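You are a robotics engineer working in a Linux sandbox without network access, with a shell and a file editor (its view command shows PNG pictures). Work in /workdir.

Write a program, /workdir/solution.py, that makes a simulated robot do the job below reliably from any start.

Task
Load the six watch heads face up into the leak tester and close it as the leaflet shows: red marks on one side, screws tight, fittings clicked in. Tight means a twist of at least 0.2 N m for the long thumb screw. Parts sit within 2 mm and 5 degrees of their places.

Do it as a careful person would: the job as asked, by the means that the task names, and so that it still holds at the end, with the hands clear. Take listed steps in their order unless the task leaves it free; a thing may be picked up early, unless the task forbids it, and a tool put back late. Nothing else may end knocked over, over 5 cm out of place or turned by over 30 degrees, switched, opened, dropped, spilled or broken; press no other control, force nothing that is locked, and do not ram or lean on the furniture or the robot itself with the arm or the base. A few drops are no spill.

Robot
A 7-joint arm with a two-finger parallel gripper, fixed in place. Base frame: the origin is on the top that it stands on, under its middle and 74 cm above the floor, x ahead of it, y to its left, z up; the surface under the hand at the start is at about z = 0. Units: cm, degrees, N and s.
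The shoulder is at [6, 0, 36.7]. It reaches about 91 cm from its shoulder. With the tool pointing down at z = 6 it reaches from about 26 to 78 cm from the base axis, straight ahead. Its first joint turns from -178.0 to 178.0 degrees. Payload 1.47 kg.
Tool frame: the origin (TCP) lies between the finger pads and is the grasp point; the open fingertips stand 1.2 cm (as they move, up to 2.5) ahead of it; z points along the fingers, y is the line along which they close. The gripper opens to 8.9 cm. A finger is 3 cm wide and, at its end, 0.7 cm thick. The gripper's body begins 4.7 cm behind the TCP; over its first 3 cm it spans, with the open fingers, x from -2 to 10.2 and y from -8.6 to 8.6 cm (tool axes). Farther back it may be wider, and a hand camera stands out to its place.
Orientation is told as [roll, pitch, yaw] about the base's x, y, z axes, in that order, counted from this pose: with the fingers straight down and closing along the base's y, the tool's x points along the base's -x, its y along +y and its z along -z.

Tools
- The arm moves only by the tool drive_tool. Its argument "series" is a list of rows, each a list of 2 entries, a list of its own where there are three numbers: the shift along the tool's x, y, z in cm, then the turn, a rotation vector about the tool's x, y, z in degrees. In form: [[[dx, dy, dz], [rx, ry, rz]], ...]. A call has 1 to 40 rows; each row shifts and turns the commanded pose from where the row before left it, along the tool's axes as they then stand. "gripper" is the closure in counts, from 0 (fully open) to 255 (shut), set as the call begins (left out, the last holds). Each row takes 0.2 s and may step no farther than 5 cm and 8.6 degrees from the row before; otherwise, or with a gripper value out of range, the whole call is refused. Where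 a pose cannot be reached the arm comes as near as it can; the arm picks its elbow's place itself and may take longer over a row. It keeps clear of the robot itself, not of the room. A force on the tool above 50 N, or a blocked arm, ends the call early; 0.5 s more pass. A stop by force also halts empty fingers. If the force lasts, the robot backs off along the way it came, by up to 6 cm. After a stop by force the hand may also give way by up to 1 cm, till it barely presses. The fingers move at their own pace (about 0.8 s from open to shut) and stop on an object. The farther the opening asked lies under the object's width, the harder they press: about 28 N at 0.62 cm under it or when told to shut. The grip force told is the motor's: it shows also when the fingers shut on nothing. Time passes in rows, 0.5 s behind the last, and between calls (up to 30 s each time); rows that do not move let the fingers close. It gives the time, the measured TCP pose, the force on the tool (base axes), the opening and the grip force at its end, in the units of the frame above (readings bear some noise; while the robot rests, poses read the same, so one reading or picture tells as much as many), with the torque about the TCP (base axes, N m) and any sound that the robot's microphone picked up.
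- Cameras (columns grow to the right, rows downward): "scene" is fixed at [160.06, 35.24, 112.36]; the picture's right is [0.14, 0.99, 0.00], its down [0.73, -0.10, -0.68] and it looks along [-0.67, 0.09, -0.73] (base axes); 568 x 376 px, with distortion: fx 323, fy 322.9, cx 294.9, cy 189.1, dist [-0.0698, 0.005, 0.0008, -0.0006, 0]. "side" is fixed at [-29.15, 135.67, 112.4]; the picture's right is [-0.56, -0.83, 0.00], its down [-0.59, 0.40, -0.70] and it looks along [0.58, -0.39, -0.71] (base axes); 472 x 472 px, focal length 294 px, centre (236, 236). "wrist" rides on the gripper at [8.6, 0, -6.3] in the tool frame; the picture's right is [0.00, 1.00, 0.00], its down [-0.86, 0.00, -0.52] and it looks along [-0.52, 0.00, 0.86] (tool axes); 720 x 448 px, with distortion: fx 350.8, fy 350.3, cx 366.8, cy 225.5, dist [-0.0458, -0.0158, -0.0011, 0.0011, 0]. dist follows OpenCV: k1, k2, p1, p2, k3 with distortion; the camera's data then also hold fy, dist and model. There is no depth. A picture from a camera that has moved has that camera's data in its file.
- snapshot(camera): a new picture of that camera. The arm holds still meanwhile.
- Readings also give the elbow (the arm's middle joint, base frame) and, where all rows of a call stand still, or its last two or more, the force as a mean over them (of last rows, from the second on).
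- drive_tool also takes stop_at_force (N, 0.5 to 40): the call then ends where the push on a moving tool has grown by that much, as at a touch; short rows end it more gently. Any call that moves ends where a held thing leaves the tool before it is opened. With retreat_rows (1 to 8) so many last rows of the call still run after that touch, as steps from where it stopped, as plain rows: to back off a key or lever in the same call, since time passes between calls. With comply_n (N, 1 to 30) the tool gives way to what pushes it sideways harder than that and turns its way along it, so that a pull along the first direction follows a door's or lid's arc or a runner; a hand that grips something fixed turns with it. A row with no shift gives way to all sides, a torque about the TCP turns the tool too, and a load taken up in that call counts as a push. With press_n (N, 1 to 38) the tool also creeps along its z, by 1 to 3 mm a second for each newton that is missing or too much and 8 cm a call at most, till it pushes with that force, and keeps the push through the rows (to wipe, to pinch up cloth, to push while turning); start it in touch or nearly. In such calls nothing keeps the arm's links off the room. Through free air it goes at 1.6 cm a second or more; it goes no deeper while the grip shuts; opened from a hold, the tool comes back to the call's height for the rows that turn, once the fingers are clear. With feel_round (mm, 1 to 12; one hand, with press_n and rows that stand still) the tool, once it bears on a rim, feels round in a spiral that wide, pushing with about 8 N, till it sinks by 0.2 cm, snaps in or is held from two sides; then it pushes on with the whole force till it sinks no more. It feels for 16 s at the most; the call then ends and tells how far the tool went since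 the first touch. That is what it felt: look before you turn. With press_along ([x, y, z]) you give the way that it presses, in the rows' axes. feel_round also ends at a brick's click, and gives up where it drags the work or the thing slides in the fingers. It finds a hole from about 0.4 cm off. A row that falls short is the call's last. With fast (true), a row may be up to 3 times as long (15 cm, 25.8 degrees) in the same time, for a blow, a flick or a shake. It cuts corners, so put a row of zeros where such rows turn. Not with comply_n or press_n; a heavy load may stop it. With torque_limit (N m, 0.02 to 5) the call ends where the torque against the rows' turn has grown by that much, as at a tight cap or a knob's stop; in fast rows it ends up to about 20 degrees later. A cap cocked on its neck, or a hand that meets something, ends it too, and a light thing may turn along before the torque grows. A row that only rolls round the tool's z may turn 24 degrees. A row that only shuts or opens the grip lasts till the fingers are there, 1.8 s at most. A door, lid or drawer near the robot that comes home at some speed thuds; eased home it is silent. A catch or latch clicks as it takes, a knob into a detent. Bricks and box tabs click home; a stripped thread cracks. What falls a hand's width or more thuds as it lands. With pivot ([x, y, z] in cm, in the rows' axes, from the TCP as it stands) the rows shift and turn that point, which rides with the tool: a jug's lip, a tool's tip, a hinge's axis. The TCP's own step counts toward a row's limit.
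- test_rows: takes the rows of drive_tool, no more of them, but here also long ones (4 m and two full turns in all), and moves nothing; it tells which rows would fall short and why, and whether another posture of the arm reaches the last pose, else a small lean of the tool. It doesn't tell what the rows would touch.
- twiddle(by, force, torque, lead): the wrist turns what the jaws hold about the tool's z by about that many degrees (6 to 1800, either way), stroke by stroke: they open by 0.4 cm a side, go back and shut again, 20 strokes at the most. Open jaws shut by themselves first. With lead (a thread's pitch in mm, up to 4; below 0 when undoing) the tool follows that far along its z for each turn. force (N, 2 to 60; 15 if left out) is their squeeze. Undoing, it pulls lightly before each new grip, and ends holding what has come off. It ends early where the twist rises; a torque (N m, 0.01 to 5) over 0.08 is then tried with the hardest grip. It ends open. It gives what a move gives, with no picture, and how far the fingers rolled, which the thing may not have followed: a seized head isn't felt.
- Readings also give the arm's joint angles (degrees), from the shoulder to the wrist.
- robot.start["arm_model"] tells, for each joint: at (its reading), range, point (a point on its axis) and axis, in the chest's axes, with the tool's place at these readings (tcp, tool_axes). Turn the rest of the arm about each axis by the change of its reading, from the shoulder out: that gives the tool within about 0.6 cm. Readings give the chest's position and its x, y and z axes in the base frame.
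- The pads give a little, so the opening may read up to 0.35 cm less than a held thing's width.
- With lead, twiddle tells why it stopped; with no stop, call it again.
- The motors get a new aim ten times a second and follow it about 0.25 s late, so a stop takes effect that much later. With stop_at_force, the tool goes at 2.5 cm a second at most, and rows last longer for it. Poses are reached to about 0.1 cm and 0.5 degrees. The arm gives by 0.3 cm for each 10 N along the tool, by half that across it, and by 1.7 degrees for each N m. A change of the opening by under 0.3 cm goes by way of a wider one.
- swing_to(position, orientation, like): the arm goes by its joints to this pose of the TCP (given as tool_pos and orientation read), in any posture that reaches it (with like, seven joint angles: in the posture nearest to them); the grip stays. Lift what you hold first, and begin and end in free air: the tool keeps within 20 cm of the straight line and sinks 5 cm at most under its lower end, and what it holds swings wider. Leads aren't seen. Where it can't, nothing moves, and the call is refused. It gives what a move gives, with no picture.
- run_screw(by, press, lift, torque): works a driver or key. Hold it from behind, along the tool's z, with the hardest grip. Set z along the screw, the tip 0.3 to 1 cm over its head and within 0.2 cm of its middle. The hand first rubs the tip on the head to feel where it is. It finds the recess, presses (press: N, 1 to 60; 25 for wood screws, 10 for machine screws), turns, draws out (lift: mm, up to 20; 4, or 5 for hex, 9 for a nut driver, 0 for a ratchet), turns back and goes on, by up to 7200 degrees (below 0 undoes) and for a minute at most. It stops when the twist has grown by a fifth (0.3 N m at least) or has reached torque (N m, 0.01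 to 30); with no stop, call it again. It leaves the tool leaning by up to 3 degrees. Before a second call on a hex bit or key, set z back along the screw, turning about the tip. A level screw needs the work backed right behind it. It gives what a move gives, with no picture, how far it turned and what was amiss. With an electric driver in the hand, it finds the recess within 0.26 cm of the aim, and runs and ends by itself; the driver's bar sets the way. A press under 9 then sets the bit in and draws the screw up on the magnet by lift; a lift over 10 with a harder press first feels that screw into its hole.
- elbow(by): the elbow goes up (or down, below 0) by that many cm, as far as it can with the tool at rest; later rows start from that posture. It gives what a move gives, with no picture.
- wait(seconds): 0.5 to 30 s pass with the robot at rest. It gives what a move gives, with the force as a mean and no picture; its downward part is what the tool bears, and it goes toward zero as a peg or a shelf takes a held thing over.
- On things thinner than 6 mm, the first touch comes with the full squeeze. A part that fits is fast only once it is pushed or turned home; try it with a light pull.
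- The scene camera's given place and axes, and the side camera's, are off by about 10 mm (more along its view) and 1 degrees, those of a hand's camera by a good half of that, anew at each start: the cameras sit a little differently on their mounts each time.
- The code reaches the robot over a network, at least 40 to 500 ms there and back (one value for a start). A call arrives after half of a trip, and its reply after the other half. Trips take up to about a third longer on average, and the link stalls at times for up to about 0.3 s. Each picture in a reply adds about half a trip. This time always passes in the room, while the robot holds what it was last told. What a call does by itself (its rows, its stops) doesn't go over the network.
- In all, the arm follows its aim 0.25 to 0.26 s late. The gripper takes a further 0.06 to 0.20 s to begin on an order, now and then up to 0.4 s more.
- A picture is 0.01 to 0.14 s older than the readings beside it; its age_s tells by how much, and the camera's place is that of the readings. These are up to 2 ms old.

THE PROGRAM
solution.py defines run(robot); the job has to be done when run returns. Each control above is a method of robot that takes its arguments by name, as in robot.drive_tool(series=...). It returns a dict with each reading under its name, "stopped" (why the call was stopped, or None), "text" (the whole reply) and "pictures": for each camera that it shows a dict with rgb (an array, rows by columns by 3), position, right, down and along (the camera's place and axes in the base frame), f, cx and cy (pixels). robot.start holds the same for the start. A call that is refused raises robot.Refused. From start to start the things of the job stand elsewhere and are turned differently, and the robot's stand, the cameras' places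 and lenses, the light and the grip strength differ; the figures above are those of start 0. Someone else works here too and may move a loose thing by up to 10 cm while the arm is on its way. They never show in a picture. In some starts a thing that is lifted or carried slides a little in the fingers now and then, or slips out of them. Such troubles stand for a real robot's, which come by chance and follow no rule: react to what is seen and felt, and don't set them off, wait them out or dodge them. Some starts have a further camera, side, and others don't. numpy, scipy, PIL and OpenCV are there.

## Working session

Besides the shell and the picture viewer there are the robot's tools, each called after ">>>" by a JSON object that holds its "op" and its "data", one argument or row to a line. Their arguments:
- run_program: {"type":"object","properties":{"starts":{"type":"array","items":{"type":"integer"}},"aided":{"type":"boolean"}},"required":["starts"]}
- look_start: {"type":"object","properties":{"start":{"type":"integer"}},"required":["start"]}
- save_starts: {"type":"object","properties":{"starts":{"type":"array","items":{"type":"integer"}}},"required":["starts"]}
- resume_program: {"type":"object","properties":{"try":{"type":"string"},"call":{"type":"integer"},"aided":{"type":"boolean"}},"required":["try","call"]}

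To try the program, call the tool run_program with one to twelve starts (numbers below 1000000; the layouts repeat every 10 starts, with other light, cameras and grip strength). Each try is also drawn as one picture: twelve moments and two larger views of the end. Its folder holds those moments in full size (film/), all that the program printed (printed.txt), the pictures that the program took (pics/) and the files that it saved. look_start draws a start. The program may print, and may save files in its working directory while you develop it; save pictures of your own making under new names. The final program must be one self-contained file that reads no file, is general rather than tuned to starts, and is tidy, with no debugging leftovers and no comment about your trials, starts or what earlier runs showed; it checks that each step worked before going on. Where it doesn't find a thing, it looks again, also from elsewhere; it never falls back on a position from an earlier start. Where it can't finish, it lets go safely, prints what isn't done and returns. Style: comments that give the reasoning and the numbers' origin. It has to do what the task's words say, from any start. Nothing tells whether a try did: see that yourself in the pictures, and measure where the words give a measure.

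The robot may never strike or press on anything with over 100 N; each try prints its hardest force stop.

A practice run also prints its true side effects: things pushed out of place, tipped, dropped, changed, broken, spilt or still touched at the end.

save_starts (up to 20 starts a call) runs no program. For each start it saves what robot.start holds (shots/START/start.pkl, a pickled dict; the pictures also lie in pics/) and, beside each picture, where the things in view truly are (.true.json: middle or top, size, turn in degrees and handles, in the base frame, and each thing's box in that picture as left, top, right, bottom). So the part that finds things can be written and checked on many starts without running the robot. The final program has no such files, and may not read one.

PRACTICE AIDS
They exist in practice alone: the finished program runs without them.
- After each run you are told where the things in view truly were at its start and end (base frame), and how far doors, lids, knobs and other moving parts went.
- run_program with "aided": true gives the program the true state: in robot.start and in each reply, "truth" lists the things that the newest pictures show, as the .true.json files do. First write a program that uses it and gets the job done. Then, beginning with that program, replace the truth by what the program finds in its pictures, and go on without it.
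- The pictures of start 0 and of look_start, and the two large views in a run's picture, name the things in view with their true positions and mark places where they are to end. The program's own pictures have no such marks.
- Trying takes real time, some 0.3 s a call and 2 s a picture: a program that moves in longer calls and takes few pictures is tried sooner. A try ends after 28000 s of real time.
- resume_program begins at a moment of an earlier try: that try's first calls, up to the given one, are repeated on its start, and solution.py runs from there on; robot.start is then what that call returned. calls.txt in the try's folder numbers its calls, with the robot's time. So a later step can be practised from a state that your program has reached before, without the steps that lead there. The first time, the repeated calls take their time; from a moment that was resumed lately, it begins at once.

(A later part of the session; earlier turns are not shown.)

View /workdir/v/m.png

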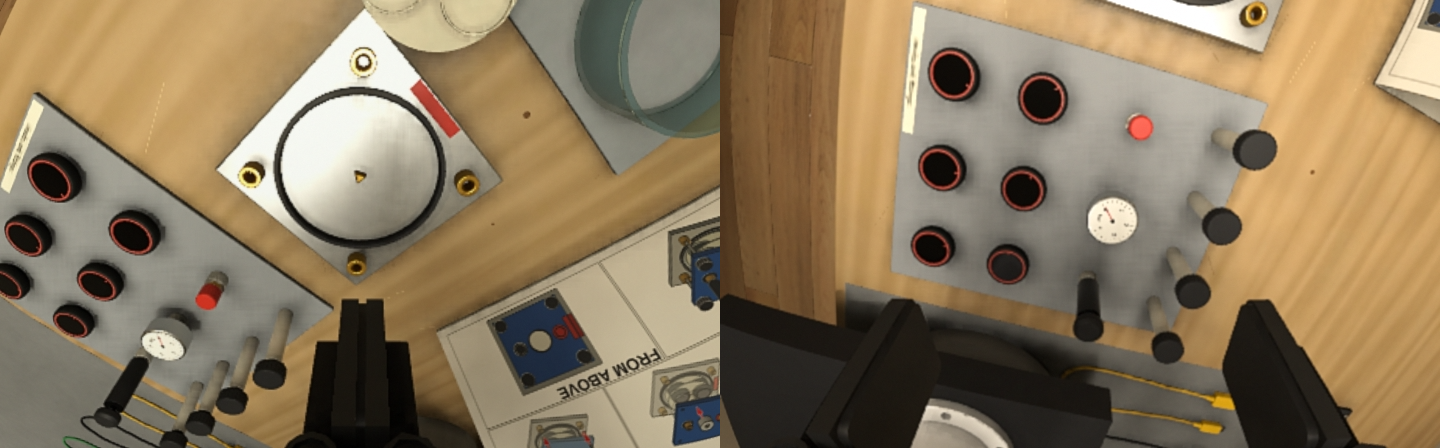

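```bash
cd /workdir; ls; wc -l src/*; cat src/p1_base.py src/p2_vision.py
```

```text
ba.py
build.py
dev.py
e1.py
e2.py
lg.sh
lib0.py
lib1.py
meas.py
mont.py
pics
runs
shots
solution.py
src
start0
sv.py
t1.py
t2.py
t3.py
t4.py
t5.py
t6.py
t7.py
t8.py
v
   75 src/devtail.py
  128 src/p1_base.py
  267 src/p2_vision.py
  137 src/p3_parts.py
  128 src/p4_arm.py
  124 src/p5_bench.py
  267 src/p6_job.py
 1126 total
"""Load six watch heads into the leak tester and close it, in the leaflet's order:
rack, three heads, rack, three heads, tube, lid, four screws, pump, valve, gauge.

Everything is found with the hand camera, by laying the parts' known outlines over its
pictures. Units are cm, degrees and N. A pose is a 4 x 4 matrix in the base frame.
"""
import itertools

import cv2
import numpy as np
from scipy.ndimage import gaussian_filter1d
from scipy.spatial.transform import Rotation


class Trouble(Exception):
    """A step did not work, and trying again did not help."""


# ----------------------------------------------------------------------------------------
# Poses
# ----------------------------------------------------------------------------------------

UP = np.array([0.0, 0.0, 1.0])
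FINGERS_DOWN = np.diag([-1.0, 1.0, -1.0])       # the tool's axes at orientation [0, 0, 0]


def wrap(angle, period=360.0):
    return (angle + period / 2) % period - period / 2


def unit(v):
    return v / np.linalg.norm(v, axis=-1, keepdims=True)


def turn(vector):
    """The rotation matrix of a rotation vector in degrees."""
    return cv2.Rodrigues(np.radians(np.asarray(vector, float)))[0]


def turn_vector(matrix):
    return Rotation.from_matrix(matrix).as_rotvec(degrees=True)


def pose(place, axes=np.eye(3)):
    result = np.eye(4)
    result[:3, :3], result[:3, 3] = axes, place
    return result


def upright(place, yaw=0.0):
    return pose(place, turn(UP * yaw))


def shifted(frame, by):
    return pose(frame[:3, 3] + by, frame[:3, :3])


def raised(frame, by):
    return shifted(frame, UP * by)


def carry(frame, points):
    """Points given in a frame, told in the frame's parent."""
    return np.asarray(points, float) @ frame[:3, :3].T + frame[:3, 3]


def inverse(frame):
    return pose(-frame[:3, :3].T @ frame[:3, 3], frame[:3, :3].T)


def yaw_of(frame):
    """Works for parts and for the tool, whose y axis stays level in this job."""
    return np.degrees(np.arctan2(-frame[0, 1], frame[1, 1]))


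def lean_of(frame):
    return np.degrees(np.arccos(np.clip(frame[2, 2], -1, 1)))


def apart(a, b):
    """The level distance between two poses."""
    return np.linalg.norm(a[:2, 3] - b[:2, 3])


def tool_axes(orientation):
    return Rotation.from_euler("xyz", orientation, degrees=True).as_matrix() @ FINGERS_DOWN


def orientation_of(frame):
    return Rotation.from_matrix(frame[:3, :3] @ FINGERS_DOWN).as_euler("xyz", degrees=True)


def on_circle(radius, angle, z=0.0):
    return np.array([radius * np.cos(np.radians(angle)), radius * np.sin(np.radians(angle)), z])


# ----------------------------------------------------------------------------------------
# The hand
# ----------------------------------------------------------------------------------------

# The hand camera's data-sheet pose in the tool frame (columns: right, down, along).
CAMERA = pose([8.6, 0, -6.3], np.array([[0, 1, 0], [-0.8557, 0, -0.5175], [-0.5175, 0, 0.8557]]).T)
FINGER_HALF = 1.5                               # a finger is 3 cm wide


def fingertip(width):
    """How far the tips stand ahead of the TCP. They swing on 5.5 cm links, which gives the
    data sheet's 1.2 cm when open and 2.5 cm at most."""
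    return np.sqrt(5.5 ** 2 - (width / 2 - 0.9) ** 2) - 3.0


def finger_outline(width, side, profile):
    """Tool-frame points of one finger, from (thickness, distance behind the tip) pairs."""
    return np.array([[x, side * (width / 2 + thick), fingertip(width) - back]
                     for x in (-FINGER_HALF, 0, FINGER_HALF) for thick, back in profile])


def hand_points(width):
    """Points on the hand's underside: fingers, knuckles, body and camera. The body's are
    the data sheet's (it begins 4.7 cm behind the TCP and reaches out to x = 10.2)."""
    profile = [(0, 0), (0.7, 0), (1.2, 1), (1.3, 2.2), (1.6, 3.5), (2.9, 4.3), (4.15, 5.2)]
    body = [[x, y, -4.7] for x in (-2, 0, 2) for y in np.linspace(-5.5, 5.5, 9)]
    camera = [[x, y, -4.7] for x in np.linspace(3.2, 10.4, 7) for y in np.linspace(-3, 3, 5)]
    back = [[x, y, -7.7] for x in (-4, 11) for y in (-4, -2, 0, 2, 4)]
    return np.vstack([finger_outline(width, 1, profile), finger_outline(width, -1, profile),
                      body, camera, back])


# ----------------------------------------------------------------------------------------
# Outlines, and laying them over pictures
# ----------------------------------------------------------------------------------------

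# Mixes of red, green and blue. An edge is told by the mix that falls from inside to outside.
LIGHT = np.array([1, 1, 1]) / 3
RED = np.array([1.0, -1, 0])
DEEP_RED = np.array([0.5, -1, 0])               # also tells red in shadow from lit wood
BLUE = np.array([-1.0, 0, 1])
SMOKY = np.array([-1.2, 0.8, -0.15])            # greener and darker
CREAM = np.array([0.7, 0.7, -0.7])
ANY = np.zeros(3)                               # any change of colour will do
ALL, NEAR, FAR = 0, 1, -1                       # the side, seen from the camera, where it shows


class Outline:
    """The edges of a part in its own frame: z up, the origin under its middle."""

    def __init__(self):
        self.rows = np.zeros((0, 13))           # point, outward normal, tangent, mix, side
        self.flanks = []                        # upright cylinders whose sides show as edges
        self.solids = []                        # upright cylinders that hide what is behind

    def _add(self, points, normals, mix, side):
        n = len(points)
        self.rows = np.vstack([self.rows, np.c_[points, normals, np.cross(UP, normals),
                                                np.tile(mix, (n, 1)), np.full(n, side)]])
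        return self

    def rim(self, centre, radius, mix, side=ALL, count=48):
        normals = np.array([on_circle(1, a) for a in np.arange(count) * 360 / count])
        return self._add(centre + radius * normals, normals, mix, side)

    def box(self, centre, half_x, half_y, mix, side=ALL, count=20):
        half = np.array([half_x, half_y, 0])
        for normal in np.array([[1, 0, 0], [0, 1, 0], [-1, 0, 0], [0, -1, 0]]):
            along = np.linspace(-0.85, 0.85, count)[:, None] * np.cross(UP, normal)
            self._add(centre + (normal + along) * half, np.tile(normal, (count, 1)), mix, side)
        return self

    def post(self, x, y, radius, low, high, mix, count=48):
        """A cylinder of one colour: only its silhouette shows."""
        self.rim((x, y, high), radius, mix, FAR, count).rim((x, y, low), radius, mix, NEAR, count)
        return self.flank(x, y, radius, low, high, mix).solid(x, y, radius, low, high)

    def flank(self, x, y, radius, low, high, mix):
        self.flanks.append((x, y, radius, low, high, mix))
        return self

    def solid(self, x, y, radius, low, high):
        self.solids.append((x, y, radius, low, high))
        return self

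    def seen_from(self, eye):
        """The rows that show from a point of the part's frame."""
        facing = np.sum(unit(eye - self.rows[:, :3]) * self.rows[:, 3:6], axis=1)
        rows = [self.rows[(self.rows[:, 12] == ALL) | (facing * self.rows[:, 12] > 0.02)]]
        for x, y, radius, low, high, mix in self.flanks:
            dx, dy = eye[0] - x, eye[1] - y
            distance = np.hypot(dx, dy)
            count = int(7 * (high - low) * distance / np.hypot(distance, eye[2] - high))
            for side in (1, -1) if distance > 2 * radius and count > 1 else ():
                angle = np.arctan2(dy, dx) + side * np.arccos(radius / distance)
                normal = on_circle(1, np.degrees(angle))
                rows.append([np.r_[normal * radius + (x, y, z), normal, UP, mix, ALL]
                             for z in np.linspace(low + 0.1, high - 0.1, count)])
        rows = np.vstack(rows)
        return rows[~hidden(rows[:, :3], eye, self.solids, -0.03)]


def hidden(points, eye, solids, margin):
    """Which points lie behind one of the upright cylinders (x, y, radius, low, high)."""
    result = np.zeros(len(points), bool)
    ray = eye - points
    for x, y, radius, low, high in solids:
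        enter, leave = [(z - points[:, 2]) / ray[:, 2] for z in (low, high - 0.02)]
        offset = (x, y) - points[:, :2]
        nearest = np.sum(offset * ray[:, :2], axis=1) / (np.sum(ray[:, :2] ** 2, axis=1) + 1e-9)
        nearest = np.clip(nearest, np.maximum(enter, 0), np.maximum(leave, 0))
        miss = np.linalg.norm(offset - nearest[:, None] * ray[:, :2], axis=1)
        result |= (leave > 0) & (miss < radius + margin)
    return result


class View:
    """A picture of the hand camera. `mount` is the camera's true pose within its told one; all
    views share this one array, so that the calibration also corrects earlier views."""

    def __init__(self, picture, width, mount):
        self.rgb = picture["rgb"].astype(np.float32)
        self.lens = picture
        axes = np.array([picture["right"], picture["down"], picture["along"]]).T
        self.told = pose(picture["position"], Rotation.from_matrix(axes).as_matrix())
        self.tool = self.told @ inverse(CAMERA)
        self.mount = mount
        self.width = width

    @property
    def camera(self):
        return self.told @ self.mount

    def project(self, points, camera=None):
        """Pixels of base-frame points; far outside the picture for what is out of view."""
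        local = carry(inverse(self.camera if camera is None else camera), points)
        depth = np.maximum(local[..., 2], 1e-3)
        x, y = local[..., 0] / depth, local[..., 1] / depth
        r2 = x * x + y * y
        k1, k2, p1, p2, k3 = self.lens["dist"]
        gain = 1 + r2 * (k1 + r2 * (k2 + r2 * k3))
        u = self.lens["f"] * (x * gain + 2 * p1 * x * y + p2 * (r2 + 2 * x * x))
        v = self.lens["fy"] * (y * gain + p1 * (r2 + 2 * y * y) + 2 * p2 * x * y)
        pixels = np.stack([u + self.lens["cx"], v + self.lens["cy"]], axis=-1)
        pixels[r2 > 2.2] = -1000                # past the corners the lens formula folds back
        return pixels

    def free(self):
        """255 where the fingers do not cover the picture."""
        mask = np.zeros(self.rgb.shape[:2], np.uint8)
        mask[4:-4, 4:-4] = 255
        for side, profile in itertools.product((1, -1), (
                [(-0.05, -0.05), (0.95, -0.05), (-0.05, 4), (1.1, 4)],
                [(-0.05, 3), (2.0, 3), (-0.05, 5.5), (2.8, 5.5)])):
            corners = self.project(carry(self.tool, finger_outline(self.width, side, profile)))
            hull = cv2.convexHull(corners[corners[:, 0] > -999].astype(np.int32))
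            if hull is not None:
                cv2.fillConvexPoly(mask, hull, 0)
        return cv2.erode(mask, np.ones((5, 5), np.uint8))

    def sample(self, pixels, image=None, method=cv2.INTER_LINEAR):
        pixels = pixels.astype(np.float32)
        return cv2.remap(self.rgb if image is None else image,
                         pixels[..., 0], pixels[..., 1], method)

    def colours(self, points):
        """The colours at those base-frame points that show."""
        pixels = self.project(np.asarray(points, float))[None]
        return self.sample(pixels)[0][self.sample(pixels, self.free())[0] == 255]

    def edges(self, outline, frame, reach, blockers):
        """Searches `reach` pixels across each edge of the outline for the steepest fall of its
        colour mix. Gives the points, where they were seen, the search's direction, and how
        many points were in view."""
        eye = self.camera[:3, 3]
        rows = outline.seen_from(carry(inverse(frame), eye))
        points = carry(frame, rows[:, :3])
        pixels = self.project(points)
        shows = ~hidden(points, eye, blockers, 0.15)
        if len(rows):
            shows &= self.sample(pixels[None], self.free())[0] == 255
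        rows, points, pixels = rows[shows], points[shows], pixels[shows]
        if not len(rows):
            return rows[:, :3], pixels, pixels, 0
        outward, along = [self.project(points + 0.01 * rows[:, k:k + 3] @ frame[:3, :3].T) - pixels
                          for k in (3, 6)]
        across = unit(along[:, ::-1] * (1, -1) + 1e-9)
        across *= np.sign(np.sum(across * outward, axis=1))[:, None]
        steps = np.arange(-reach - 2, reach + 2.01, 0.25)
        profile = self.sample(pixels[:, None] + steps[:, None] * across[:, None],
                              method=cv2.INTER_CUBIC)
        slope = 4 * gaussian_filter1d(profile, 2.5, axis=1, order=1)     # levels per pixel
        mix = rows[:, None, 9:12]
        fall = np.where(mix.any(axis=2), -np.sum(slope * mix, axis=2),
                        np.linalg.norm(slope, axis=2) / 1.7)
        fall *= 1 - 0.4 * (steps / (reach + 2)) ** 2                     # nearer edges first
        best = np.argmax(fall[:, 8:-8], axis=1) + 8
        before, peak, after = [fall[np.arange(len(best)), best + k] for k in (-1, 0, 1)]
        found = (peak >= before) & (peak >= after) & (peak > 3)          # grain stays under 3
        offset = steps[best] + 0.125 * (before - after) / np.minimum(before - 2 * peak + after, -1e-6)
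        seen = pixels + offset[:, None] * across
        return rows[found, :3], seen[found], across[found], len(rows)


def slide(direction, spread):
    """A way in which a fit may move a part, scaled to how far it is likely to."""
    return np.r_[np.asarray(direction) * spread, 0, 0, 0]


def swivel(axis, spread, lever=np.zeros(3)):
    """The same for a turn; `lever` runs from the pivot to the part's origin."""
    return np.r_[np.cross(np.radians(axis * spread), lever), axis * spread]


def nudged(frame, twist):
    return pose(frame[:3, 3] + twist[:3], turn(twist[3:]) @ frame[:3, :3])


LEVEL = [slide((1, 0, 0), 2), slide((0, 1, 0), 2)]
SPIN = [swivel(UP, 10)]
HEIGHT = [slide(UP, 1)]
LEAN = [swivel(axis, 5) for axis in np.eye(3)[:2]]


class Fit:
    """Moves an outline along `freedoms` until it lies on the edges in the views. With
    `calibrate`, the camera's mount is fitted too. `match` is the share of the points in view
    that end within a pixel of an edge; `count` is the number of points in view."""

    def __init__(self, outline, frame, views, freedoms, reaches=(6, 3, 2), blockers=(),
                 calibrate=False):
        twists = np.array(freedoms).reshape(-1, 6)
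        mount = views[0].mount
        first_mount = mount.copy()

        def state(x):
            # The data sheet has the mount off by about 0.6 cm and 0.6 degrees.
            return (nudged(frame, x[:len(twists)] @ twists),
                    nudged(first_mount, 0.6 * x[len(twists):]) if calibrate else first_mount)

        def misses(x):
            part, camera = state(x)
            return np.concatenate([
                np.sum((view.project(carry(part, points), view.told @ camera) - seen) * across, 1)
                for view, (points, seen, across, _) in zip(views, edges)])

        x = np.zeros(len(twists) + 6 * calibrate)
        for reach in reaches:
            edges = [view.edges(outline, state(x)[0], reach, blockers) for view in views]
            for _ in range(4 if len(x) else 0):
                # Gauss-Newton with Cauchy weights. Neighbouring points err together, so each
                # counts as good to a pixel only, against the freedoms' likely spread.
                miss = misses(x)
                slopes = np.array([(misses(x + 1e-3 * e) - miss) / 1e-3 for e in np.eye(len(x))])
                weighted = slopes / (1 + (miss / max(0.4, reach / 4)) ** 2)
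                x -= np.linalg.solve(weighted @ slopes.T + np.eye(len(x)), weighted @ miss + x)
            mount[:] = state(x)[1]
        self.frame = state(x)[0]
        self.count = sum(edge[3] for edge in edges)
        self.match = np.sum(np.abs(misses(x)) < 1) / max(self.count, 1)


def ring_places(views, height, rings, limit):
    """The likeliest places of a round part. Each view is laid flat on the plane at `height`,
    where the part's rings (radius, colour mix) are true circles. A place scores by the share
    of them along which the mix falls outward, averaged over the views that show it."""
    cell = 0.15
    eyes = np.array([view.camera[:2, 3] for view in views])
    xs, ys = [np.arange(eyes[:, k].min() - 42, eyes[:, k].max() + 42, cell) for k in (0, 1)]
    grid = np.dstack(np.meshgrid(xs, ys) + (np.full((len(ys), len(xs)), height),))
    total, cover = np.zeros((2,) + grid.shape[:2], np.float32)
    for view in views:
        pixels = view.project(grid)
        shows = (view.sample(pixels, view.free()) == 255).astype(np.float32)
        shows *= np.linalg.norm(grid - view.camera[:3, 3], axis=2) < 60  # too coarse beyond
        flat = cv2.GaussianBlur(view.sample(pixels), (0, 0), 1.0)
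        for radius, mix in rings:
            span = np.arange(-int(radius / cell) - 3, int(radius / cell) + 4) * cell
            offsets = np.meshgrid(span, span)
            distance = np.hypot(*offsets) + 1e-6
            band = np.exp(-((distance - radius) / cell) ** 2)
            band /= band.sum() * len(rings)
            tone = flat @ mix.astype(np.float32)
            slopes = [cv2.Sobel(tone, -1, 1 - k, k, scale=1 / 8) for k in (0, 1)]
            weight = shows / np.sqrt(slopes[0] ** 2 + slopes[1] ** 2 + 3 ** 2)
            for slope, offset in zip(slopes, offsets):
                total -= cv2.filter2D(slope * weight, -1, band * offset / distance)
            cover += cv2.filter2D(shows, -1, band)
    score = total / (cover + 0.4)               # a place barely seen must not win by chance
    places = []
    for _ in range(limit):
        row, column = np.unravel_index(np.argmax(score), score.shape)
        if score[row, column] < 0.25:
            break
        places.append(grid[row, column])
        cv2.circle(score, (int(column), int(row)), int(1.5 * rings[0][0] / cell), 0, -1)
    return places
```

```bash
cd /workdir; cat src/p3_parts.py src/p4_arm.py
```

```text
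# ----------------------------------------------------------------------------------------
# The parts. Their sizes were measured from close pictures, to about 0.2 mm.
# ----------------------------------------------------------------------------------------

TRAY = 0.6                                      # the trays' top
FLOOR = 1.2                                     # the top of the tester's base plate
CORNERS = [(5.4, 5.4), (-5.4, -5.4), (5.4, -5.4), (-5.4, 5.4)]      # screws, crosswise
BUSH_TOP = 2.35
POCKETS = [on_circle(2.87, angle, 0.3) for angle in (90, 210, 330)]  # in a rack's frame
RACK_STEP = 1.8                                 # a rack's hub carries the next rack this high
TUBE_HEIGHT = 5.0
LID_UNDER, LID_TOP = 0.6, 1.6                   # the lid's plate, over its spigot's end


class Kind:
    """What is known of one kind of part.
    rest: the height of its foot in the tray. solids: (x, y, radius, top) cylinders round it.
    rings: (height over its foot, [(radius, mix)]) by which it is searched for.
    marks: points whose `mark_mix` is highest at the right yaw, which repeats by `period`."""

    def __init__(self, name, number, rest, outline, rings, solids, marks=(), mark_mix=None,
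                 period=None):
        self.name, self.number, self.rest, self.outline = name, number, rest, outline
        self.rings, self.solids = rings, solids
        self.marks, self.mark_mix, self.period = np.array(marks), mark_mix, period
        self.freedoms = LEVEL + (SPIN if period else [])
        self.bare = outline                     # its outline when it is out of its holder


def base_kind():
    """Its frame has the red mark on the -x side, as the lid's has."""
    outline = Outline().box((0, 0, FLOOR), 7.45, 7.45, BLUE, FAR)
    outline.box((-6.85, 0, FLOOR), 0.43, 2.2, RED, count=8)
    outline.rim((0, 0, 1.78), 5.68, LIGHT, NEAR, 90).rim((0, 0, FLOOR), 5.68, LIGHT, FAR, 90)
    outline.rim((0, 0, 1.78), 6.07, -LIGHT, FAR, 90).rim((0, 0, FLOOR), 6.07, -LIGHT, NEAR, 90)
    for x, y in CORNERS:
        outline.rim((x, y, BUSH_TOP), 0.76, -BLUE, FAR, 20).solid(x, y, 0.76, FLOOR, BUSH_TOP)
    marks = [(-6.85, y, FLOOR) for y in np.linspace(-2.2, 2.2, 9)]
    return Kind("tester base", 1, 0, outline, (1.5, [(5.6, LIGHT), (6.15, -LIGHT)]),
                [(0, 0, 7.5, FLOOR)] + [(x, y, 0.8, BUSH_TOP) for x, y in CORNERS],
                marks, RED, 360)


def rack_kind():
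    """Its three-cornered socket is turned like the base's peg at the same yaw."""
    outline = Outline().rim((0, 0, 0.3), 5.04, CREAM, count=120).solid(0, 0, 0.8, 0.3, 2.2)
    marks = []
    for pocket in POCKETS:
        outline.rim(pocket, 1.99, LIGHT, FAR)   # the shaded inner wall of a pocket
        marks += [pocket + on_circle(2.04, angle, 0.1) for angle in range(0, 360, 12)]
    return Kind("watch rack", 2, TRAY, outline, (0.3, [(5.04, CREAM)]),
                [(0, 0, 5.05, 0.3), (0, 0, 0.8, 2.4)], marks, -LIGHT, 120)


def head_kind():
    """The orange ring shows only on the face."""
    outline = Outline().rim((0, 0, 0.97), 1.69, RED).rim((0, 0, 0.97), 1.455, -RED)
    outline.rim((0, 0, 0.83), 1.925, -LIGHT, FAR).rim((0, 0, 0.05), 1.925, -LIGHT, NEAR)
    return Kind("watch head", 6, 1.05, outline, (0.97, [(1.75, RED), (1.4, -RED)]), [(0, 0, 1.95, 1.05)])


def tube_kind():
    outline = Outline().rim((0, 0, 0), 5.2, -SMOKY, FAR, 120).rim((0, 0, 0), 5.6, SMOKY, NEAR, 120)
    outline.rim((0, 0, TUBE_HEIGHT), 5.6, SMOKY, FAR, 120)
    outline.rim((0, 0, TUBE_HEIGHT), 5.2, -SMOKY, NEAR, 120)
    outline.flank(0, 0, 5.6, 0, TUBE_HEIGHT, SMOKY)
    return Kind("chamber tube", 1, TRAY, outline, (TUBE_HEIGHT, [(5.6, SMOKY)]), [(0, 0, 5.6, TUBE_HEIGHT)])


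def lid_kind():
    outline = Outline().box((0, 0, LID_TOP), 6.59, 6.59, BLUE, FAR, 30)
    outline.box((0, 0, LID_UNDER), 6.59, 6.59, BLUE, NEAR, 30)
    outline.box((-6.0, 0, LID_TOP), 0.45, 2.2, RED, count=8)
    outline.rim((0, 0, 3.2), 1.61, -BLUE, FAR).solid(0, 0, 1.6, LID_TOP, 3.2)
    for x, y in CORNERS:
        outline.rim((x, y, LID_TOP), 0.35, -BLUE, count=12)
    for x in (-4, 4):
        outline.rim((x, 0, LID_TOP), 1.29, -BLUE, count=30).solid(x, 0, 0.76, LID_TOP, 2.6)
    marks = [(-6.0, y, LID_TOP) for y in np.linspace(-2.2, 2.2, 9)]
    return Kind("lid", 1, TRAY, outline, (3.2, [(1.61, -BLUE)]), [(0, 0, 9.3, LID_TOP), (0, 0, 1.6, 3.2), (-4, 0, 0.8, 2.6), (4, 0, 0.8, 2.6)],
                marks, RED, 360)


def screw_kind():
    outline, bare = [Outline().post(0, 0, 1.26, 6.0, 7.0, -LIGHT) for _ in range(2)]
    kind = Kind("thumb screw", 4, 0.8, outline, (6.8, [(1.3, -LIGHT)]), [(0, 0, 1.3, 7.1)])
    kind.bare = bare.flank(0, 0, 0.29, 0, 4.5, ANY).rim((0, 0, 0), 0.29, ANY, NEAR, 24)
    return kind


def pump_kind():
    outline = Outline().rim((0, 0, 7.58), 1.18, -LIGHT, FAR).rim((0, 0, 1.18), 0.98, ANY, NEAR)
    outline.flank(0, 0, 0.98, 1.2, 6.3, ANY).solid(0, 0, 1.18, 7.1, 7.6)
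    return Kind("hand pump", 1, 0.8, outline, (7.5, [(1.2, -LIGHT)]), [(0, 0, 1.2, 7.9)])


def valve_kind():
    outline = Outline().post(0, 0, 0.855, 1.5, 2.8, DEEP_RED)
    return Kind("bleed valve", 1, 0.8, outline, (2.6, [(0.9, RED)]), [(0, 0, 0.9, 2.9)])


def gauge_kind():
    outline = Outline().rim((0, 0, 3.13), 1.975, LIGHT, count=60)
    outline.rim((0, 0, 3.18), 0.145, -LIGHT, count=30)      # the needle's hub
    return Kind("pressure gauge", 1, 0.8, outline, (3.12, [(2.0, LIGHT)]), [(0, 0, 2.1, 3.2)])


BASE, RACK, HEAD, TUBE, LID = base_kind(), rack_kind(), head_kind(), tube_kind(), lid_kind()
SCREW, PUMP, VALVE, GAUGE = screw_kind(), pump_kind(), valve_kind(), gauge_kind()


def best_yaw(kind, place, views):
    """The yaw, to 2 degrees, at which a part's marks show best."""
    yaws = np.arange(0, kind.period, 2.0)
    points = np.array([carry(upright(place, yaw), kind.marks) for yaw in yaws])
    score = np.zeros(len(yaws))
    for view in views:
        pixels = view.project(points)
        shows = view.sample(pixels, view.free()) == 255
        if shows.any():
            tone = view.sample(pixels) @ kind.mark_mix
            score += np.sum((tone - np.median(tone[shows])) * shows, axis=1)
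    return yaws[np.argmax(score)]


def search(kind, views, rest=None, reaches=(6, 3, 2)):
    """Fits of the kind's outline at its likeliest places in the views, the best first."""
    rest = kind.rest if rest is None else rest
    height, rings = kind.rings
    fits = []
    for place in ring_places(views, rest + height, rings, kind.number + 4):
        place = place - UP * height
        frame = upright(place, best_yaw(kind, place, views) if kind.period else 0)
        fits.append(Fit(kind.outline, frame, views, kind.freedoms, reaches))
    return sorted(fits, key=lambda fit: -fit.match)


# ----------------------------------------------------------------------------------------
# The arm
# ----------------------------------------------------------------------------------------

SHOULDER = np.array([6.0, 0.0, 36.7])
STILL = [[0, 0, 0], [0, 0, 0]]                  # a row that lets 0.2 s pass


def hand_pose(place, yaw, pitch=0.0):
    """A tool pose with the fingers closing level. Pitch raises the camera's side."""
    return pose(place, tool_axes([0, pitch, yaw]))


def azimuth(place):
    return np.degrees(np.arctan2(place[1] - SHOULDER[1], place[0] - SHOULDER[0]))


def polar(tool):
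    """Azimuth, radius, height, roll, pitch and heading. At heading 0 the camera is on the far
    side and the last joint in the middle of its range."""
    place = tool[:3, 3]
    roll, pitch, yaw = orientation_of(tool)
    return np.array([azimuth(place), np.linalg.norm((place - SHOULDER)[:2]), place[2],
                     roll, pitch, wrap(yaw - azimuth(place) - 180)])


def from_polar(values):
    angle, radius, height, roll, pitch, heading = values
    return pose(SHOULDER * (1, 1, 0) + on_circle(radius, angle, height),
                tool_axes([roll, pitch, angle + 180 + heading]))


def arc(start, goal, pace=4.0):
    """Poses from start to goal round the first joint, so that the wrist never winds up."""
    first, change = polar(start), polar(goal) - polar(start)
    change[0] = wrap(change[0])
    length = np.hypot(np.linalg.norm(change[1:3]),
                      np.radians(change[0]) * (first[1] + max(change[1], 0)))
    angle = np.linalg.norm([change[3], change[4], change[0] + change[5]])
    count = int(max(length / pace, angle / 8)) + 1
    return [from_polar(first + change * k / count) for k in range(1, count + 1)]


def line(start, goal, pace=4.0):
    shift, vector = goal[:3, 3] - start[:3, 3], turn_vector(goal[:3, :3] @ start[:3, :3].T)
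    count = int(max(np.linalg.norm(shift) / pace, np.linalg.norm(vector) / 8)) + 1
    return [nudged(start, np.r_[shift, vector] * k / count) for k in range(1, count + 1)]


def in_reach(tool):
    """Whether the arm gets there with its elbow up. By the arm's model the wrist point lies
    24.7 cm behind the TCP and 7.6 cm inward; the elbow's limits keep it between 13.4 and
    64.9 cm from the shoulder. A sideways lean uses up the last joint's +-175 degrees."""
    along = tool[:3, 2]
    flange = tool[:3, 3] - 24.7 * along - SHOULDER
    outward = unit(flange * (1, 1, 0))
    stretch = np.linalg.norm(flange - 7.6 * unit(outward - (outward @ along) * along))
    sideways = np.degrees(np.arcsin(abs(np.cross(outward, along)[2])))
    return 14.0 < stretch < 63.6 and abs(polar(tool)[5]) + 2 * sideways < 150


class Arm:
    """`tool` is the measured pose. `aim` is the commanded one, from which rows count."""

    def __init__(self, robot):
        self.robot = robot
        self._read(robot.start)
        self.aim = self.tool

    def _read(self, reply):
        self.reply = reply
        self.tool = pose(reply["tool_pos"], tool_axes(reply["orientation"]))
        self.width = reply["grip_width"]
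        self.force = np.array(reply["ft_force"])

    def call(self, name, **arguments):
        """A control that moves the tool in a way of its own."""
        self._read(getattr(self.robot, name)(**arguments))
        self.aim = self.tool

    def follow(self, poses, rest=0, **options):
        """Drives through the poses and rests for some rows. False if it was stopped."""
        steps = [inverse(a) @ b for a, b in zip([self.aim] + poses, poses)]
        rows = [[step[:3, 3].tolist(), turn_vector(step[:3, :3]).tolist()] for step in steps]
        rows += [STILL] * rest
        for first in range(0, len(rows), 40):
            self._read(self.robot.drive_tool(series=rows[first:first + 40], **options))
            if self.reply["stopped"]:
                break
        start, self.aim = self.aim, poses[-1] if poses else self.aim
        if self.reply["stopped"] and poses:     # the aim is left on the rows' line, by the tool
            way = self.aim[:3, 3] - start[:3, 3]
            share = (self.aim[:3, 3] - self.tool[:3, 3]) @ way / (way @ way + 1e-9)
            self.aim = shifted(self.aim, -share * way)
        miss = np.linalg.norm(self.aim[:3, 3] - self.tool[:3, 3])
        twist = np.linalg.norm(turn_vector(self.aim[:3, :3] @ self.tool[:3, :3].T))
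        if miss > 0.8 or twist > 3:
            self.aim = self.tool
            return False
        return not self.reply["stopped"]

    def move(self, goal, pace=4.0, **options):
        return self.follow(line(self.aim, goal, pace), **options)

    def rise(self, by, **options):
        return self.move(raised(self.aim, by), **options)

    def fingers(self, width):
        """Sets the opening, which falls by 0.0357 cm a count from 9 cm. 0 grips."""
        counts = 255 if width == 0 else int(np.clip((9.0 - width) / 0.0357, 0, 255))
        self.follow([], rest=1, gripper=counts)

    def swing(self, goal):
        """Goes to the goal by the joints, with the elbow over the line to the hand and the wrist
        unwound, where every joint has room."""
        angle, _, _, _, _, heading = polar(goal)
        self.call("swing_to", position=goal[:3, 3].tolist(),
                  orientation=orientation_of(goal).tolist(),
                  like=[float(angle), 0, 0, 120, 0, 40, float(-heading)])
        self.aim = goal

    def straighten(self):
        """The arm lets its elbow drift sideways as it moves, and in the end into a limit."""
        joints = self.reply["joint angles"]
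        if abs(joints[2]) > 35 or abs(joints[4]) > 70:
            self.swing(self.aim)
```

```bash
cd /workdir; cat src/p5_bench.py src/devtail.py build.py lg.sh
```

```text
# ----------------------------------------------------------------------------------------
# The bench: what stands where, and how the hand gets about
# ----------------------------------------------------------------------------------------

OPEN = 8.8
SURE = 0.55                                     # true fits match 0.7 and more, false ones 0.45


class Part:
    def __init__(self, kind, frame):
        self.kind, self.frame = kind, frame
        self.fitted = False                     # it sits in the tester

    def solids(self, frame=None):
        """Rows of (x, y, radius, low, top) in the base frame."""
        frame = self.frame if frame is None else frame
        return [(*carry(frame, (x, y, 0))[:2], radius, frame[2, 3], frame[2, 3] + top)
                for x, y, radius, top in self.kind.solids]


def gaps(points, solids):
    """For each point, about how far it is from the nearest solid."""
    x, y, radius, _, top = np.array(solids).T
    sideways = np.hypot(points[:, :1] - x, points[:, 1:2] - y) - radius
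    return np.maximum(sideways, points[:, 2:] - top).min(axis=1)


def view_pose(target, distance, heading, pitch):
    """The tool pose that has the target in the middle of the picture."""
    tool = hand_pose(target, azimuth(target) + 180 + heading, pitch)
    return shifted(tool, target - carry(tool @ CAMERA, (0, 0, distance)))


class Bench:
    def __init__(self, robot):
        self.arm = Arm(robot)
        self.mount = np.eye(4)
        self.base = None
        self.parts = []
        self.stands = []                        # solids that stay when their part is gone
        self.held = None                        # the part in the hand
        self.in_hand = None                     # its frame in the tool's

    def solids(self, without=None):
        """All that the hand must keep off: trays, holders, parts and the leaflet's stand,
        which is 42 cm long and 27 cm high and begins 18 cm to the base's +y side."""
        leaflet = [(*carry(self.base.frame, (x, 27, 0))[:2], 9, 0, 27) for x in range(-18, 19, 6)]
        return [(0, 0, 500, 0, TRAY)] + leaflet + self.stands + self.blockers(without)

    def blockers(self, without=None):
        return [solid for part in [self.base] + self.parts
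                if part is not without and part is not self.held for solid in part.solids()]

    def travel(self, goal):
        """Goes up, over and down to the goal, as low as leaves 1.5 cm to spare: a part that
        slips then has the least way to fall."""
        arm = self.arm
        points = hand_points(arm.width)
        if self.held:
            reach = max(solid[2] for solid in self.held.kind.solids)
            foot = [on_circle(r, a) for r in (reach / 2, reach) for a in range(0, 360, 15)]
            points = np.vstack([points, carry(self.in_hand, foot)])
        solids = self.solids()
        for height in np.arange(min(arm.aim[2, 3], goal[2, 3]), 40, 1.0):
            first, last = [raised(end, max(height - end[2, 3], 0)) for end in (arm.aim, goal)]
            way = [first] + arc(first, last, 1.5)
            if all(gaps(carry(tool, points), solids).min() > 1.5 for tool in way):
                break
        way = line(arm.aim, first) + arc(first, last) + line(last, goal)
        return arm.follow(way, rest=1)

    def look(self):
        picture = self.arm.robot.snapshot(camera="wrist")["pictures"]["wrist"]
        return View(picture, self.arm.width, self.mount)

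    def look_from(self, tool):
        self.travel(tool)
        return self.look()

    def find_base(self):
        """Looks straight down from 36 cm, well over the leaflet, turning farther and farther
        from where the hand began."""
        arm = self.arm
        arm.rise(max(36 - arm.aim[2, 3], 0), gripper=0)
        first = azimuth(arm.aim[:3, 3])
        for offset in (0, 20, -20, 45, -45, 70, -70):
            arm.swing(from_polar([first + offset, 44, 36, 0, 25, 0]))
            view = self.look()
            for fit in search(BASE, [view], reaches=(10, 6, 3, 2))[:1]:
                if fit.match > 0.3 and self.calibrate(fit.frame, view):
                    return
        raise Trouble("the tester's base is nowhere to be seen")

    def calibrate(self, frame, first_view):
        """Fits the camera's mount and the base together. The mount is off by up to 1.2 cm, and
        only views that differ in heading and pitch tell that from an error in the place."""
        self.base = Part(BASE, frame)
        centre = frame[:3, 3] + UP * FLOOR
        views = [first_view] + [
            self.look_from(view_pose(centre, *where))
            for where in ((25, 60, 20), (24, 125, 0), (22, 0, 0), (24, -125, 0), (22, -60, 10))]
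        fit = Fit(BASE.outline, frame, views, BASE.freedoms, (30, 20, 12, 6, 3, 2, 2), calibrate=True)
        self.base.frame = fit.frame
        if fit.match < 0.7:
            self.mount[:] = np.eye(4)
        return fit.match >= 0.7

    def survey(self):
        """Finds the parts in the trays, which lie at the base's two ends."""
        self.stands = [(0, 0, 500, 0, 9)]       # nothing in the trays is higher than this
        views = []
        for x in (25, -25):
            target = carry(self.base.frame, (x, -2, 0))
            for heading in (35, -35):
                options = [view_pose(target, 33, heading, p) for p in (20, 30, 10, 40, 0, 50, -10)]
                views.append(self.look_from(next(filter(in_reach, options))))
        self.stands = []
        for kind in (RACK, HEAD, TUBE, LID, SCREW, PUMP, VALVE, GAUGE):
            fits = [fit for fit in search(kind, views) if fit.match > SURE][:kind.number]
            self.parts += [Part(kind, fit.frame) for fit in fits]
            if kind is SCREW:
                self.stands += [(*fit.frame[:2, 3], 0.8, 0, 6.8) for fit in fits]




# ---- dev ----
import pickle, base64, traceback, time
np.set_printoptions(suppress=True, precision=2, linewidth=200)
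KINDS = {k.name: k for k in (BASE, RACK, HEAD, TUBE, LID, SCREW, PUMP, VALVE, GAUGE)}
def note(*a):
    def f(x):
        if isinstance(x, Fit): return f'<{x.frame[:3,3]} y{yaw_of(x.frame):.1f} l{lean_of(x.frame):.1f} m{x.match:.2f} n{x.count}>'
        if isinstance(x, float): return f'{x:.2f}'
        return str(x)
    LOG.append('# ' + ' '.join(map(f, a)))
LOG = []; SEEN = {}
class Proxy:
    def __init__(s, r, n=0): s.r = r; s.start = r.start; s.Refused = r.Refused; s.n = n; s.w = r.start.get('grip_width'); s.last = r.start
    def __getattr__(s, name):
        def call(**k):
            rep = getattr(s.r, name)(**k); s.n += 1
            kk = {a: (len(b) if a == 'series' else b) for a, b in k.items()}
            if name == 'snapshot':
                pickle.dump(dict(pic=rep['pictures'][k['camera']], w=s.w), open(f's{s.n:04d}.pkl', 'wb'))
                LOG.append(f'{s.n} snap')
                tr = rep.get('truth') or []
                for t in (tr['things'] if isinstance(tr, dict) else tr):
                    c = np.array(t['centre']); old = SEEN.setdefault(t['name'], [])
                    if not any(np.linalg.norm(c - o) < 0.15 for o in old):
                        old.append(c)
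                        if s.n > 21: LOG.append(f"#T {t['name']} {t['centre']} yaw {t.get('yaw')} tilt {t.get('tilt')} z {t.get('foot_top_z')}")
            elif 'tool_pos' in rep:
                s.w = rep['grip_width']; s.last = rep
                extra = [l for l in rep['text'].split('\n') if not l.startswith(('time', 'tool_pos', 'orientation', 'ft_force', 'wrist_torque', 'grip_width', 'finger_force', 'joint angles', 'elbow', 'chest', 'mean force', 'joints allow'))]
                LOG.append(f"{s.n} {name[:5]} {kk} t{rep['time']:.0f} p{rep['tool_pos']} o{rep['orientation']} F{rep['ft_force']} T{rep['wrist_torque']} w{rep['grip_width']} q{[round(x) for x in rep['joint angles']]} {' | '.join(extra)}".replace("'", '').replace(', ', ',').replace('series: ', 'n').replace('stop_at_force: ', 'sf').replace('gripper: ', 'g').replace('the force on the tool changed by as much as stop_at_force', 'SF'))
            else: LOG.append(f"{s.n} {name} {rep['text']}")
            return rep
        return call
def dump(job, k):
    def plain(v):
        if isinstance(v, Part): return ('PART', id(v), {**v.__dict__, 'kind': v.kind.name})
        if isinstance(v, list): return [plain(x) for x in v]
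        return v
    st = {a: plain(v) for a, v in job.__dict__.items() if a != 'arm'}
    pickle.dump(dict(st=st, aim=job.arm.aim, k=k, n=job.arm.robot.n, last={a: b for a, b in job.arm.robot.last.items() if a not in ('pictures', 'truth')}), open(f'state{k:02d}.pkl', 'wb'))
def restore(job, S):
    seen = {}
    def live(v):
        if isinstance(v, tuple) and v and isinstance(v[0], str) and v[0] == 'PART':
            if v[1] not in seen:
                p = Part.__new__(Part); p.__dict__.update(v[2]); p.kind = KINDS[v[2]['kind']]; seen[v[1]] = p
            return seen[v[1]]
        if isinstance(v, list): return [live(x) for x in v]
        return v
    for a, v in S['st'].items(): setattr(job, a, live(v))
    job.arm.aim = S['aim']
def run(robot):
    S = pickle.loads(base64.b64decode(STATE)) if STATE else None
    if S: robot.start.update({a: b for a, b in S['last'].items() if a not in robot.start})
    job = Job(Proxy(robot, S['n'] if S else 0))
    if S: restore(job, S)
    try:
        steps = job.steps()
        for k in range(S['k'] if S else 0, min(len(steps), STOP)):
            dump(job, k)
            note('=== STEP', k, steps[k][0].__name__, getattr(steps[k][1], 'name', '') if len(steps[k]) > 1 else '', 'call', job.arm.robot.n)
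            steps[k][0](*steps[k][1:])
            if k == 1: note('mount', job.mount[:3, 3], turn_vector(job.mount[:3, :3]), 'base', job.base.frame[:3, 3], yaw_of(job.base.frame), [(p.kind.name[-5:], p.frame[:2, 3].round(1).tolist()) for p in job.parts])
        dump(job, min(len(steps), STOP))
        experiment(job)
    except Exception:
        LOG.append(traceback.format_exc()); print(LOG[max(i for i, l in enumerate(LOG) if 'STEP' in l or i == 0)], traceback.format_exc()[-160:])
        try:
            job.look(); job.arm.rise(12, rest=1); job.look()
        except Exception: pass
    finally:
        open('log.txt', 'w').write('\n'.join(LOG) + '\n')
def experiment(job): pass
"""build.py [final] [stop=K] [state=runs/X/stateKK.pkl] [exp=file.py]"""
import sys,glob,base64,pickle
a=dict(x.split('=') if '=' in x else (x,1) for x in sys.argv[1:])
s=''.join(open(f).read() for f in sorted(glob.glob('/workdir/src/p[0-9]*.py')))
if 'final' in a:
    import re
    s=re.sub(r'\n *note\(.*\)(?=\n)','',s)
else:
    s+=open('/workdir/src/devtail.py').read()
    st=''
    if 'state' in a:
        b=open(a['state'],'rb').read(); st=base64.b64encode(b).decode(); print('resume at call',pickle.loads(b)['n'])
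    s+=f"STATE={st!r}\nSTOP={a.get('stop',99)}\n"
    if 'exp' in a: s+=open(a['exp']).read()
compile(s,'solution.py','exec')
open('/workdir/solution.py','w').write(s)
# lg.sh [run] : compact log
d=$(ls -d /workdir/runs/${1:-}* | tail -1); echo $d
sed -e 's/ T\[[^]]*\]//' -e 's/ q\[[^]]*\]//' -e 's/ t[0-9]* p/ p/' -e 's/the force on the tool changed by as much as was asked; the commanded pose now lies on the rows line,as far along as the tool got/SF/' $d/log.txt
```

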